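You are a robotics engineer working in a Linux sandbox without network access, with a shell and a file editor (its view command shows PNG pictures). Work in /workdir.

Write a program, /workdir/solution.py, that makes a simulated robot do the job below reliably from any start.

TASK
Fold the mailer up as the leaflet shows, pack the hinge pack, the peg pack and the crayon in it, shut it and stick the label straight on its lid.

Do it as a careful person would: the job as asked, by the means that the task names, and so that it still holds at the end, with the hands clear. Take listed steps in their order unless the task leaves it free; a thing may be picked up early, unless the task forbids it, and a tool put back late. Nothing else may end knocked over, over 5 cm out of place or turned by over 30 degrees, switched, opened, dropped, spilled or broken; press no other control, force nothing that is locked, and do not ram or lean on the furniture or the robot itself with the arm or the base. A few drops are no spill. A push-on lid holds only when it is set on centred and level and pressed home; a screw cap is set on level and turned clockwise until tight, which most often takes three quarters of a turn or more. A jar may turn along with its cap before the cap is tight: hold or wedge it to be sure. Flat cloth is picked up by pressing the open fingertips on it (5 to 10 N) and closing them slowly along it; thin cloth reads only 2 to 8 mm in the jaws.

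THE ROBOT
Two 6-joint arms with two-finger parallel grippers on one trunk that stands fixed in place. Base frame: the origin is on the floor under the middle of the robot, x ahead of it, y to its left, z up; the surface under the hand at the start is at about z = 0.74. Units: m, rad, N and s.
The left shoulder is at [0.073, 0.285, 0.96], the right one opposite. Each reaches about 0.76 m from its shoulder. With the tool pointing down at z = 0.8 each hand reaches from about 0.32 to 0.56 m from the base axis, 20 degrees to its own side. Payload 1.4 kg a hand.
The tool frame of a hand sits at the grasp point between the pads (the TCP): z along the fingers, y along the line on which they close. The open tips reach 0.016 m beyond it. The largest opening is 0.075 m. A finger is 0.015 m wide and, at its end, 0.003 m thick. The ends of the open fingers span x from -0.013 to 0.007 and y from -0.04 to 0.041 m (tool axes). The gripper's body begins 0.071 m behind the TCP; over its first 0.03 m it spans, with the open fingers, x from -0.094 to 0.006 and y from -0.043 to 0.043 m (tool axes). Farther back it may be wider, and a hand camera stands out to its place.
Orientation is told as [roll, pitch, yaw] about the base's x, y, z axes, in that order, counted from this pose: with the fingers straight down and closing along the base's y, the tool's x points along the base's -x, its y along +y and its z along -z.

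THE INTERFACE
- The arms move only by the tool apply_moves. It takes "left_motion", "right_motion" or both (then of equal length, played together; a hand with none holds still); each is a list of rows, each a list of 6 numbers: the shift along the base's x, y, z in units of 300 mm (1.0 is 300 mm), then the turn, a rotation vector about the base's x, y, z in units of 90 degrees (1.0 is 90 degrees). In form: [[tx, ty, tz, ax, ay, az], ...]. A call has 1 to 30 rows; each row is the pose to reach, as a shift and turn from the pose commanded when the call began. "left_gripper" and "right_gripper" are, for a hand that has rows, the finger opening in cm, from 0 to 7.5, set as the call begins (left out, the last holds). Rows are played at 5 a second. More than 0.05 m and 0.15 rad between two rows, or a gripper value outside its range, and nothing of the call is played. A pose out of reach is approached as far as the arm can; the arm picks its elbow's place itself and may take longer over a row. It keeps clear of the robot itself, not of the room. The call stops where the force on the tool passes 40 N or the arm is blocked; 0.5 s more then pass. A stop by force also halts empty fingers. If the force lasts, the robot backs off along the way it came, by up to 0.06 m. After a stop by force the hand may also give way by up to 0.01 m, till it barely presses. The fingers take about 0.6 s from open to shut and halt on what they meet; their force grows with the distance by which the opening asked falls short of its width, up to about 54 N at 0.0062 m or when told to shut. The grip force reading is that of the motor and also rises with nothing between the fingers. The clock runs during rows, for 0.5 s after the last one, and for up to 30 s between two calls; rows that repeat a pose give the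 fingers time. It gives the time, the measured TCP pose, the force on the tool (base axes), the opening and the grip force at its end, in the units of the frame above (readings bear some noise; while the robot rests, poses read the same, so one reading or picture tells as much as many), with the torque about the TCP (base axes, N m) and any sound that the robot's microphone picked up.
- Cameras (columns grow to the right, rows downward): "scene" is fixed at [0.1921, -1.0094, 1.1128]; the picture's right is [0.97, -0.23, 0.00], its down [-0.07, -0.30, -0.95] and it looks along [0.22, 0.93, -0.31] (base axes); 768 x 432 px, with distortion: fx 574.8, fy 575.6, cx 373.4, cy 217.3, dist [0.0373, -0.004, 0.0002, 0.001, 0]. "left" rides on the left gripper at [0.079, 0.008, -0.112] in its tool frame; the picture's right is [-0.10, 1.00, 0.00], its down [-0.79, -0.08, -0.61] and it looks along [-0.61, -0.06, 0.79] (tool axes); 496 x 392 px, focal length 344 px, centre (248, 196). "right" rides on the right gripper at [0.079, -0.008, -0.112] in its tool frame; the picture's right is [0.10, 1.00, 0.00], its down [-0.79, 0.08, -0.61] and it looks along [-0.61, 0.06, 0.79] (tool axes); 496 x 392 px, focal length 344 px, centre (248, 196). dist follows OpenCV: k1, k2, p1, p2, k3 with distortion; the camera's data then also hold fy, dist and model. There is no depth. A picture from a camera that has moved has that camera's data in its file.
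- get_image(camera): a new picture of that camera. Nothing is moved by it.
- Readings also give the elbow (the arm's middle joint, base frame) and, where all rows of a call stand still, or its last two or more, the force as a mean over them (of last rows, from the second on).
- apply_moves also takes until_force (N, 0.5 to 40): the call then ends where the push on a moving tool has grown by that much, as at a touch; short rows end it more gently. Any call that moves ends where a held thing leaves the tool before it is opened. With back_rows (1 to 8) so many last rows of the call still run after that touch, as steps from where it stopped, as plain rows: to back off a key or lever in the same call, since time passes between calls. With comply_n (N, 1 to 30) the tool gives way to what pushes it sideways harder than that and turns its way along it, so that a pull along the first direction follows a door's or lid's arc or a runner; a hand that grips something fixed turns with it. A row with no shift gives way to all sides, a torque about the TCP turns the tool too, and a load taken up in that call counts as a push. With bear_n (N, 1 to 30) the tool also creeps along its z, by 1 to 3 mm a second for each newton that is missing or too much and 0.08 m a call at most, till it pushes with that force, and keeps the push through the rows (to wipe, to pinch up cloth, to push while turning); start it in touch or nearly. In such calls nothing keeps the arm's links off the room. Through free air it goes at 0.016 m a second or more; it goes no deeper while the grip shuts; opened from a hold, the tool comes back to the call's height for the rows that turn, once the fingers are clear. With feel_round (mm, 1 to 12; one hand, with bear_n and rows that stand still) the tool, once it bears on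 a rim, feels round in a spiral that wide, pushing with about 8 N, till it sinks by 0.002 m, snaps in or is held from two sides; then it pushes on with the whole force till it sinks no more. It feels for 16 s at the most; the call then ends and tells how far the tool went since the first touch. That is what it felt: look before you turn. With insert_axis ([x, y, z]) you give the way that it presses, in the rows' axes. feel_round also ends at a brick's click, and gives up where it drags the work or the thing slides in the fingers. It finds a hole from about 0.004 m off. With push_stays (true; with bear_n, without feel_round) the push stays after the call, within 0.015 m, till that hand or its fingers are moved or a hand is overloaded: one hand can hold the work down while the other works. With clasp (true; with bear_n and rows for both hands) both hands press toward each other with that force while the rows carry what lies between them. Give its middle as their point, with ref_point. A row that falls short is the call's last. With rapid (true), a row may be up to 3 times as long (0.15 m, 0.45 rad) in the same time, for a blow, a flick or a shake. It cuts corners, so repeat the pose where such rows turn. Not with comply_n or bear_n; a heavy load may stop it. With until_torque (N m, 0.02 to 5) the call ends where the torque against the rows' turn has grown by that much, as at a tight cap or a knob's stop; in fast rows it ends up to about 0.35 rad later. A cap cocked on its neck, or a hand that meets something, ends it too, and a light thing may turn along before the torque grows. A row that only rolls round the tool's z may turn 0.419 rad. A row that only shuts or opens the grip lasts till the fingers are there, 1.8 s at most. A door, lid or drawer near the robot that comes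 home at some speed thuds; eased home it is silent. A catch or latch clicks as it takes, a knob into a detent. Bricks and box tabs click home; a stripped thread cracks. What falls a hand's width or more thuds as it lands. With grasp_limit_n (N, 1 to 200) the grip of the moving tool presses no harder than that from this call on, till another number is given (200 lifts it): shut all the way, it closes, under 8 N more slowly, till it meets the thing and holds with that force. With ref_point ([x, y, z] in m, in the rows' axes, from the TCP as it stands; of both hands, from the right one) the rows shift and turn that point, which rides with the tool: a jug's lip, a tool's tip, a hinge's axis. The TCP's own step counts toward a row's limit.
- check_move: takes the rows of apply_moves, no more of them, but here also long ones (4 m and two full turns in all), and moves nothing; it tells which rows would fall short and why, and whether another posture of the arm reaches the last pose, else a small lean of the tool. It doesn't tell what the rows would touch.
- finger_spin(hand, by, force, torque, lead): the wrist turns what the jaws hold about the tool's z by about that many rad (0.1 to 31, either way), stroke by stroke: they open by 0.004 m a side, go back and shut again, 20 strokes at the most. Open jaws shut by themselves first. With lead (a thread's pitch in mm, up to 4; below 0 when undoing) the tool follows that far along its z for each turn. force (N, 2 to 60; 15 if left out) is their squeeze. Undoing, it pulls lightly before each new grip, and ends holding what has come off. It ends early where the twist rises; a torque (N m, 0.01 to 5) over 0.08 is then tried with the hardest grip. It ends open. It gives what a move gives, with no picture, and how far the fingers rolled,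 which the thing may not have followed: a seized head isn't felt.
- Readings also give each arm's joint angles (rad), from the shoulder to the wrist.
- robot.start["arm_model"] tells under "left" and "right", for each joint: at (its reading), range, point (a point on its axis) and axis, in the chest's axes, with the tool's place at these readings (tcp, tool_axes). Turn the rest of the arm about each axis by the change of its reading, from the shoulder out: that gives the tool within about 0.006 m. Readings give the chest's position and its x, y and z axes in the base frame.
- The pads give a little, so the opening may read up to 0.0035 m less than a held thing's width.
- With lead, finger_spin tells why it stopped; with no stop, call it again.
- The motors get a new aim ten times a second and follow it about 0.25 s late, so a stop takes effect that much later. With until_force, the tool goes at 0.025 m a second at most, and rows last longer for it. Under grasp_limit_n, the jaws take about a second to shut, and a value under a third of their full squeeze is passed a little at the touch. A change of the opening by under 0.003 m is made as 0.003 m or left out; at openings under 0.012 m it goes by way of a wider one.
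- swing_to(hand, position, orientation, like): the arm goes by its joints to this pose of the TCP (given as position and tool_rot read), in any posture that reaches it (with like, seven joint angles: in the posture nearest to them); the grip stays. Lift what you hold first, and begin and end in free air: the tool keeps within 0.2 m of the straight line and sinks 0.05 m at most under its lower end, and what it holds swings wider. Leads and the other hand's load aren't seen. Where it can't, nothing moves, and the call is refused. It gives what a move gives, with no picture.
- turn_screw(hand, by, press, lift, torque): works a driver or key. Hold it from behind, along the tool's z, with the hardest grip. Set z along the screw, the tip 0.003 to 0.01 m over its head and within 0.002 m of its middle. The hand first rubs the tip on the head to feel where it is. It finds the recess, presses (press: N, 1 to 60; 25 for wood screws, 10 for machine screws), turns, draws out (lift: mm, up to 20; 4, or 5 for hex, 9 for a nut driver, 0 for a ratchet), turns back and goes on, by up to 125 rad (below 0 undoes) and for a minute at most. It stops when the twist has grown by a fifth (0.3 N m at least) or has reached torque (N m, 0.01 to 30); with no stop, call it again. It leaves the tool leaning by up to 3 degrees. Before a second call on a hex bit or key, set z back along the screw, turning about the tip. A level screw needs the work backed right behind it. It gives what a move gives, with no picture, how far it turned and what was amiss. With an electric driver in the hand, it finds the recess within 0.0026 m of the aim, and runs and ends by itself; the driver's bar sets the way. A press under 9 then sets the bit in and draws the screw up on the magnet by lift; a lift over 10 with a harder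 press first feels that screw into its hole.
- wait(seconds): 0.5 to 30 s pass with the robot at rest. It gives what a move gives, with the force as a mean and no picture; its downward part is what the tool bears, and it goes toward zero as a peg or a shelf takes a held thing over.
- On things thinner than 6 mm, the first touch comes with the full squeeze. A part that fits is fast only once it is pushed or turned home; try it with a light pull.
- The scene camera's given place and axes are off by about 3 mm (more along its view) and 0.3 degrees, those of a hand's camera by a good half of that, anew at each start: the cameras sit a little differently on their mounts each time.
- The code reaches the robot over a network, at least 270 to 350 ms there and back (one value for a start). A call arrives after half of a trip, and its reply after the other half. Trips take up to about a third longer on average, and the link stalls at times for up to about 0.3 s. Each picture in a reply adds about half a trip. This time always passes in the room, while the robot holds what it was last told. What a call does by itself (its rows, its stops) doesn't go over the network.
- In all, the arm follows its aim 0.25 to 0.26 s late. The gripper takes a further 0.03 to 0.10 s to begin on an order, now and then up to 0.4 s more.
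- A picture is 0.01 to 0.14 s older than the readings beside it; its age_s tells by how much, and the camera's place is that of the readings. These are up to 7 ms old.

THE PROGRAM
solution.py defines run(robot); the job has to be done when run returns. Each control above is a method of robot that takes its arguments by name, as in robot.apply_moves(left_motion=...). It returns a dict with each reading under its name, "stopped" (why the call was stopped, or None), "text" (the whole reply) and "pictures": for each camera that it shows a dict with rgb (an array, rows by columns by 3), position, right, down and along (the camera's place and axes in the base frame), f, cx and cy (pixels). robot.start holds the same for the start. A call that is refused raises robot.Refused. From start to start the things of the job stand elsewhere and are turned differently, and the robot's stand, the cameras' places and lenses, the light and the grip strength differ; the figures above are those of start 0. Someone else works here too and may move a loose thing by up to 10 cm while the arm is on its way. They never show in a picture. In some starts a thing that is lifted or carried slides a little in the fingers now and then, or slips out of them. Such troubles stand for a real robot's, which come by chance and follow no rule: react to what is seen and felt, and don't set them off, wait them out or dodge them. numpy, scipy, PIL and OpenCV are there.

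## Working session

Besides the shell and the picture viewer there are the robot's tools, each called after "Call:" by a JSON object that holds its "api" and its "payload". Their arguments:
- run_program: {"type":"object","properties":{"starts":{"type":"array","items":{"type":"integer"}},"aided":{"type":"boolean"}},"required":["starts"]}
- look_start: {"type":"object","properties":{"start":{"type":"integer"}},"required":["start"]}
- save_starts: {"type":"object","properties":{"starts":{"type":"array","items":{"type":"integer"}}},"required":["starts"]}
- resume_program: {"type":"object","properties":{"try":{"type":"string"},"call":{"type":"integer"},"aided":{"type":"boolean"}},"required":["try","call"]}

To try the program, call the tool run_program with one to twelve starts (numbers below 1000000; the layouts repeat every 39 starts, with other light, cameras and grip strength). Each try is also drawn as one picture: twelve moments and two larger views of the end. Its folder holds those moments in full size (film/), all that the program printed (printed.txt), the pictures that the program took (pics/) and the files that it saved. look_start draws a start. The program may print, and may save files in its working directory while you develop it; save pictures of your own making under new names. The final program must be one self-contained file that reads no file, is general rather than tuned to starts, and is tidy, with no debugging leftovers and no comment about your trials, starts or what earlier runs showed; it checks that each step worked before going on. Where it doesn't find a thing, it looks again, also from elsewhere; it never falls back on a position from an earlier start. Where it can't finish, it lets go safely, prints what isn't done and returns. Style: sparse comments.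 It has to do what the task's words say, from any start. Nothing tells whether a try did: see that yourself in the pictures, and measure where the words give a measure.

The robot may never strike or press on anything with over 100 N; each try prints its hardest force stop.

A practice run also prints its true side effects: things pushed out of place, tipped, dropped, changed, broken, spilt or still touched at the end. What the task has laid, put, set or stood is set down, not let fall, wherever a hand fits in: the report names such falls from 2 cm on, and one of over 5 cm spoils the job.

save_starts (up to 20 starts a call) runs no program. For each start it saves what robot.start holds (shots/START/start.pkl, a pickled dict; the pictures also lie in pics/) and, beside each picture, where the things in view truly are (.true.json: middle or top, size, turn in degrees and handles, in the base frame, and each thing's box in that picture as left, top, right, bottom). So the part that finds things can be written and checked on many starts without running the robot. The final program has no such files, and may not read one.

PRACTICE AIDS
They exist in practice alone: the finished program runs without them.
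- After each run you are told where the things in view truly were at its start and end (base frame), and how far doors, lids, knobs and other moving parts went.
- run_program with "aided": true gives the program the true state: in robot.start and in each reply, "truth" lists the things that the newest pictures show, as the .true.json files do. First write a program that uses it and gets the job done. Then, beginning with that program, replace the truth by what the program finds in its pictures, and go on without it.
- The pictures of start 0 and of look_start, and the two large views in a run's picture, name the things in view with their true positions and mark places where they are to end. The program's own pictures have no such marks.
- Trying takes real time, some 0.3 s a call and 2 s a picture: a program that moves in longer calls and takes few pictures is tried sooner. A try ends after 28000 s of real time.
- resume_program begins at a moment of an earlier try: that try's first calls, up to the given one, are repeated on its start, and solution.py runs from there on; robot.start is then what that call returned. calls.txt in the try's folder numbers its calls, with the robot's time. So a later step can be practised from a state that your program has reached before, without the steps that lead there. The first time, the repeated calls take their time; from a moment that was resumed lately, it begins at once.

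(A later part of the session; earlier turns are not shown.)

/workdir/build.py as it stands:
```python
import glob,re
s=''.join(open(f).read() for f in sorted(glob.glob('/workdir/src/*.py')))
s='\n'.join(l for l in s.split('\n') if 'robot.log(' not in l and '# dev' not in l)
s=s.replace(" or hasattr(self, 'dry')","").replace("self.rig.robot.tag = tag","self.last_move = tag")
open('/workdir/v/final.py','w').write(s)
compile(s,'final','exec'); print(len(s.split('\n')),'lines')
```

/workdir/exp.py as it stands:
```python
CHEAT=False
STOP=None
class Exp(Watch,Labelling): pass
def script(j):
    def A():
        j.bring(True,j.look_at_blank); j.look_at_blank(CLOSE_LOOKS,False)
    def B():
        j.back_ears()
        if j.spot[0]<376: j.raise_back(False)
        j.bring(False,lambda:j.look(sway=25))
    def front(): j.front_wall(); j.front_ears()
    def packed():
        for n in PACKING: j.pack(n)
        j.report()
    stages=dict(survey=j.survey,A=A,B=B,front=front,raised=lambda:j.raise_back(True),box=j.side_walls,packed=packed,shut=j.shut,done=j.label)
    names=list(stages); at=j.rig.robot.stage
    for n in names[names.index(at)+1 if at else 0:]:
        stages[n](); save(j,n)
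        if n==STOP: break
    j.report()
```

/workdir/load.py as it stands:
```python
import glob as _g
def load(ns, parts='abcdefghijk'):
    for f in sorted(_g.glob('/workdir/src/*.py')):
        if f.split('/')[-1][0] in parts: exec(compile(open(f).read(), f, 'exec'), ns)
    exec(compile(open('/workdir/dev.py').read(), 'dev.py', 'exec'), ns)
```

```bash
cd /workdir && ./sm 071 | head -60; ./lg 071_start206 1 220 | grep -n -B3 -A3 STOP | head -60
```

```text
## 071_start171: strokes 4 stops 4 reach 0
[survey 26];[A 77];beL 88/86 ;beR 88/90 ;B 41/42 ;[B 164];F 85/85 ;feL -7/-6 ;feL 83/84 ;feR -7/-6 ;feR 84/85 ;[front 218];B 83/84 ;B 86/87 ;[raised 233]; clicks 2; clicks 2;[box 302]; CHECK hinge(-40,10,13) y-90 t0 peg p(13,7,12) y-90 t0 crayo(53,7,12) y-89 t0 label(407,-58,75) y-20 t0;[packed 367];L 92/92 ;[shut 405];[done 439]; CHECK hinge(-41,5,13) y89 t0 peg p(13,1,12) y89 t0 crayo(53,-1,12) y-90 t0 label(4,-3,59) y-1 t3;

## 071_start195: strokes 2 stops 3 reach 0
[survey 26];[A 103];beL 84/85 ;beR 86/87 ;[B 148];F 85/85 ;feL -6/-6 ;feL 84/84 ;feR -6/-5 ;feR 84/84 ;[front 202];B 83/84 ;B 87/88 ;[raised 223]; clicks 2; clicks 2;[box 291]; CHECK hinge(-43,3,13) y89 t0 peg p(9,9,12) y-90 t0 crayo(53,10,12) y-90 t0 label(454,134,75) y-31 t0;[packed 336];L 92/92 ;[shut 379];[done 421]; CHECK hinge(-46,-3,13) y88 t0 peg p(8,2,12) y89 t0 crayo(52,2,12) y88 t0 label(2,-1,59) y0 t3;

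## 071_start201: strokes 5 stops 6 reach 0
[survey 26];[A 121];beL 87/85 ;beR 88/89 ;[B 183];F 87/87 ;feL -12/-12 ;feL 85/84 ;feR -13/-12 ;feR 85/85 ;[front 238];B 86/87 ;[raised 261]; clicks 2; clicks 2;[box 327]; CHECK hinge(-43,9,13) y-90 t0 peg p(12,10,12) y89 t0 crayo(55,9,12) y-90 t0 label(432,-80,75) y-1 t0;[packed 372];L 92/92 ;[shut 410];[done 442]; CHECK hinge(-43,3,13) y-90 t0 peg p(12,3,12) y89 t0 crayo(56,2,12) y-90 t0 label(-4,-0,59) y1 t3;

## 071_start202: strokes 2 stops 4 reach 0
[survey 26];[A 68];beL 86/86 ;beR 88/88 ;[B 122];F 84/85 ;feL -2/-3 ;feL 83/84 ;feR -4/-3 ;feR 83/84 ;[front 176];B 87/88 ;[raised 199]; clicks 2; clicks 2;[box 271]; CHECK hinge(-42,6,13) y-90 t0 peg p(11,9,12) y-90 t0 crayo(52,13,12) y-89 t0 label(375,164,75) y-15 t0;[packed 327];L 87/90 ;L 91/92 ;[shut 372];[done 409]; CHECK hinge(-41,-3,13) y-89 t0 peg p(12,-0,12) y-90 t0 crayo(54,4,12) y-88 t0 label(4,1,59) y-1 t3;

## 071_start203: strokes 4 stops 3 reach 0
[survey 26];[A 105];beL 85/86 ;beR 90/89 ;B 40/40 ;[B 208];F 85/85 ;feL -6/-6 ;feL 83/84 ;feR -6/-6 ;feR 84/84 ;[front 262];B 82/83 ;B 86/88 ;[raised 277]; clicks 2; clicks 2;[box 346]; CHECK hinge(-43,7,13) y89 t0 peg p(10,8,12) y88 t0 crayo(54,8,12) y89 t0 label(429,-47,75) y-20 t0;[packed 391];L 88/90 ;L 91/92 ;[shut 436];[done 470]; CHECK hinge(-44,-2,13) y89 t0 peg p(11,-3,12) y89 t0 crayo(54,-2,12) y-90 t0 label(-1,-1,59) y-1 t3;

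## 071_start204: strokes 2 stops 5 reach 0
[survey 26];[A 77];beL 86/87 ;beR 90/87 ;[B 121];F 17/18 ;F 84/84 ;feL -1/-1 ;feL 84/84 ;feR -0/-1 ;feR 85/84 ;[front 207];B 85/85 ;[raised 230]; clicks 2; clicks 2;[box 302]; CHECK hinge(-44,5,13) y-90 t0 peg p(11,5,12) y89 t0 crayo(54,9,12) y-90 t0 label(454,182,75) y21 t0;[packed 347];L 75/76 ;L 91/92 ;[shut 394];[done 426]; CHECK hinge(-46,0,13) y-90 t0 peg p(10,-1,12) y89 t0 crayo(53,4,12) y-89 t0 label(2,0,59) y-2 t3;

## 071_start206: strokes 5 stops 6 reach 0
[survey 26];[A 96];beL 85/86 ;beR 90/91 ;[B 159];F 86/86 ;feL -9/-10 ;feL 84/84 ;feR -10/-10 ;feR 85/84 ;[front 215];B 84/85 ;B 86/87 ;[raised 236]; clicks 2; clicks 2;[box 301]; CHECK hinge(-42,10,13) y-90 t0 peg p(10,8,12) y-90 t0 crayo(54,9,12) y-88 t0 label(358,115,75) y-31 t0;[packed 355];L 90/92 ;[shut 398];[done 430]; CHECK hinge(-44,5,13) y-90 t0 peg p(10,1,12) y-90 t0 crayo(55,2,12) y-88 t0 label(-1,0,59) y-1 t3;

## 071_start207: strokes 2 stops 2 reach 0
[survey 26];[A 54];beL 82/84 ;beR 88/88 ;[B 99];F 86/86 ;feL -9/-8 ;feL 84/84 ;feR -10/-8 ;feR 84/84 ;[front 159];B 84/85 ;B 85/87 ;[raised 180]; clicks 2; clicks 2;[box 245]; CHECK hinge(-45,7,13) y89 t0 peg p(11,8,12) y88 t0 crayo(55,7,12) y89 t0 label(293,144,75) y-5 t0;[packed 290];L 90/91 ;[shut 333];[done 367]; CHECK hinge(-46,-0,13) y-90 t0 peg p(10,1,12) y89 t0 crayo(54,0,12) y89 t0 label(-2,1,59) y0 t3;

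## 071_start211: strokes 2 stops 3 reach 0
[survey 26];[A 68];beL 86/86 ;beR 82/86 ;B 41/42 ;[B 146];F 84/85 ;feL -3/-3 ;feL 87/84 ;feR -2/-3 ;feR 83/85 ;[front 201];B 84/84 ;B 86/87 ;[raised 216]; clicks 2; clicks 2;[box 288]; CHECK hinge(-42,2,13) y-90 t0 peg p(13,3,12) y-90 t0 crayo(54,12,12) y-87 t0 label(322,-36,75) y-30 t0;[packed 342];L 73/76 ;L 91/92 ;[shut 384];[done 421]; CHECK hinge(-41,-1,13) y-90 t0 peg p(14,-0,12) y-90 t0 crayo(56,8,12) y-87 t0 label(-1,1,59) y0 t3;

189-   level -1.0 20.566057071596962
190-124 squeeze t362 L(116,77,2) d(39,54,85) F(-0,-2,22) g64  M393,57,-90 
191-125 creep t366 L(116,77,2) d(37,54,83) F(1,-1,21) g64  M393,57,-90 
192:126 roll t372 L(120,76,25) d(76,81,109) F(-1,-0,1) g50 STOP19l arm was blocked (hand on something outsi M393,58,-90 beR=18
193:129  t377 L(123,78,27) d(79,83,112) F(0,-1,0) g50 R(386,-84,170) d(-0,-0,-0) F(-0,-0,1) g0 STOP9l arm was blocked (hand on something outsid M393,58,-90 beR=18
194:132  t383 L(126,78,28) d(82,83,112) F(0,0,-0) g50 R(386,-84,170) d(-0,-0,-0) F(-0,-1,1) g0 STOP9l arm was blocked (hand on something outsid M393,57,-90 beR=14
195-135 off t387 L(129,79,49) d(-0,1,1) F(3,4,-1) g70  M394,59,-90 beR=14
196-136 look t392 L(-196,-69,169) d(-1,1,-1) F(0,1,1) g0 R(195,-70,170) d(0,-0,-0) F(0,-1,0) g0  M394,59,-90 beR=14
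197-137 img left M394,59,-90 beR=14
--
247-172 hold t478 L(-39,21,-3) d(42,60,62) F(-2,-0,27) g0  M399,47,-89 F=15
248-   choice 0.5 10
249-173 over t481 R(55,-95,61) d(-0,2,4) F(-0,-0,1) g50  M399,47,-89 F=15
250:174 land t483 R(55,-96,16) d(-0,2,8) F(0,-0,-1) g50 STOP5r force on the tool passed its limit at 40  M399,46,-89 F=15
251-177  t487 L(-35,21,-2) d(46,60,64) F(-1,-1,27) g0 R(54,-96,15) d(-1,2,7) F(3,-1,7) g50  M399,46,-89 F=15
252-178 fold t494 L(-36,18,-3) d(48,75,63) F(-3,1,29) g0 R(55,2,39) d(-13,-14,20) F(1,-5,9) g50  M399,46,-89 feR=-12 F=141 feL=-12
253-179  t496 L(-36,18,-3) d(48,75,63) F(-2,1,28) g0 R(55,2,39) d(-13,-14,20) F(2,-5,9) g50  M399,46,-89 feR=-12 F=141 feL=-12
--
378-274 down t749 L(-84,-17,17) d(6,5,5) F(-0,0,3) g42  M398,51,-89 B?=87 F?=88
379-275 close t752 L(-83,-16,21) d(3,-4,-2) F(-0,-1,-2) g30  M398,51,-89 B?=87 F?=88
380-276 close t753 L(-86,-15,22) d(4,-3,-3) F(0,1,-1) g22  M398,51,-89 B?=87 F?=88
381:277 close t756 L(-90,-15,24) d(4,-3,-4) F(-0,0,0) g13 STOP3l held thing left the tool; the commanded p M399,51,-89 B?=87 F?=88 tL=69 iL=106
382-280  t763 L(-91,-15,24) d(3,-3,-4) F(1,-0,-1) g12 R(93,-10,25) d(-16,30,28) F(1,-1,11) g9  M399,51,-89 B?=87 F?=88 tL=70 iL=107
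383-281 deep t765 L(-92,-15,21) d(4,-3,4) F(-0,-2,4) g12  M399,51,-89 B?=87 F?=88 tL=69 iL=107
384-282 flush t767 L(-95,-14,20) d(46,20,16) F(4,-5,10) g8 R(99,-11,23) d(-62,43,34) F(-4,-3,12) g9  M399,51,-89 B?=87 F?=88 tL=71 iL=109
--
512-384 sweep t993 L(-61,17,101) d(-17,26,-8) F(-1,3,0) g5 R(50,4,123) d(0,-22,4) F(1,-2,5) g50  M416,17,-84 L=35 wR=103 T=116 B?=91 wL=172 F?=90
513-385 close t995 L(-64,19,100) d(2,-6,1) F(-0,-2,-0) g6 R(47,-2,119) d(0,11,13) F(-1,2,6) g39  M418,16,-82 L=35 wR=103 T=116 B?=91 wL=172 F?=90
514-386 lower t998 L(-65,13,89) d(1,-2,-0) F(-1,-1,-1) g6 R(45,-15,101) d(-8,16,20) F(0,0,6) g37  M421,19,-83 L=52 wR=103 T=116 B?=91 wL=172 F?=90
515:387 leave t1002 L(-137,15,97) d(-2,-0,-3) F(0,0,-0) g16 R(41,-22,75) d(-13,19,30) F(1,-0,0) g14 STOP13r held thing left the tool; the commanded  M437,25,-81 L=85 wR=103 T=94 B?=91 wL=103 F=89
516-390  t1005 L(-136,15,98) d(-1,-0,-2) F(-1,-1,-1) g16 R(42,-25,71) d(-13,16,25) F(0,-1,6) g14  M437,25,-81 L=84 wR=103 T=94 B?=91 wL=103 F=89
517-391 open t1007 R(51,-50,59) d(1,-0,-2) F(0,0,-1) g44  
518-392 open t1009 R(50,-60,58) d(-3,2,3) F(0,-0,1) g58  
```

```bash
cd /workdir && python build.py && cmp v/final.py v/final_070.py && wc -l v/final.py && ls src && cat solution.py | head -30
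```

```text
2094 lines
2093 v/final.py
a_base.py
b_model.py
c_look.py
ca_things.py
cb_track.py
d_job.py
da_survey.py
db_carry.py
e_drag.py
f_fold.py
g_pack.py
h_shut.py
i_label.py
l_main.py
import sys; sys.path.insert(0,'/workdir')
from load import load; load(globals())
exec(open('/workdir/exp.py').read())
def run(robot):
    import shutil,traceback; shutil.copytree('/workdir/src','src'); shutil.copy('/workdir/exp.py','exp.py')
    j=begin(robot,Exp,*which(robot))
    try: script(j)
    except Trouble as e: j.rig.robot.log('TROUBLE',e); print('TROUBLE',e)
    except Exception: j.rig.robot.log(traceback.format_exc()); print(traceback.format_exc()[-400:])
```

```bash
cd /workdir && cp v/final.py solution.py && wc -l solution.py && grep -n "open(\|import " solution.py
```

```text
2093 solution.py
2:import re
3:from functools import partial
4:from itertools import product
6:import cv2
7:import numpy as np
8:from scipy import ndimage
9:from scipy.optimize import least_squares
10:from scipy.spatial.distance import cdist
11:from scipy.spatial.transform import Rotation
12:from scipy.stats import theilslopes
```

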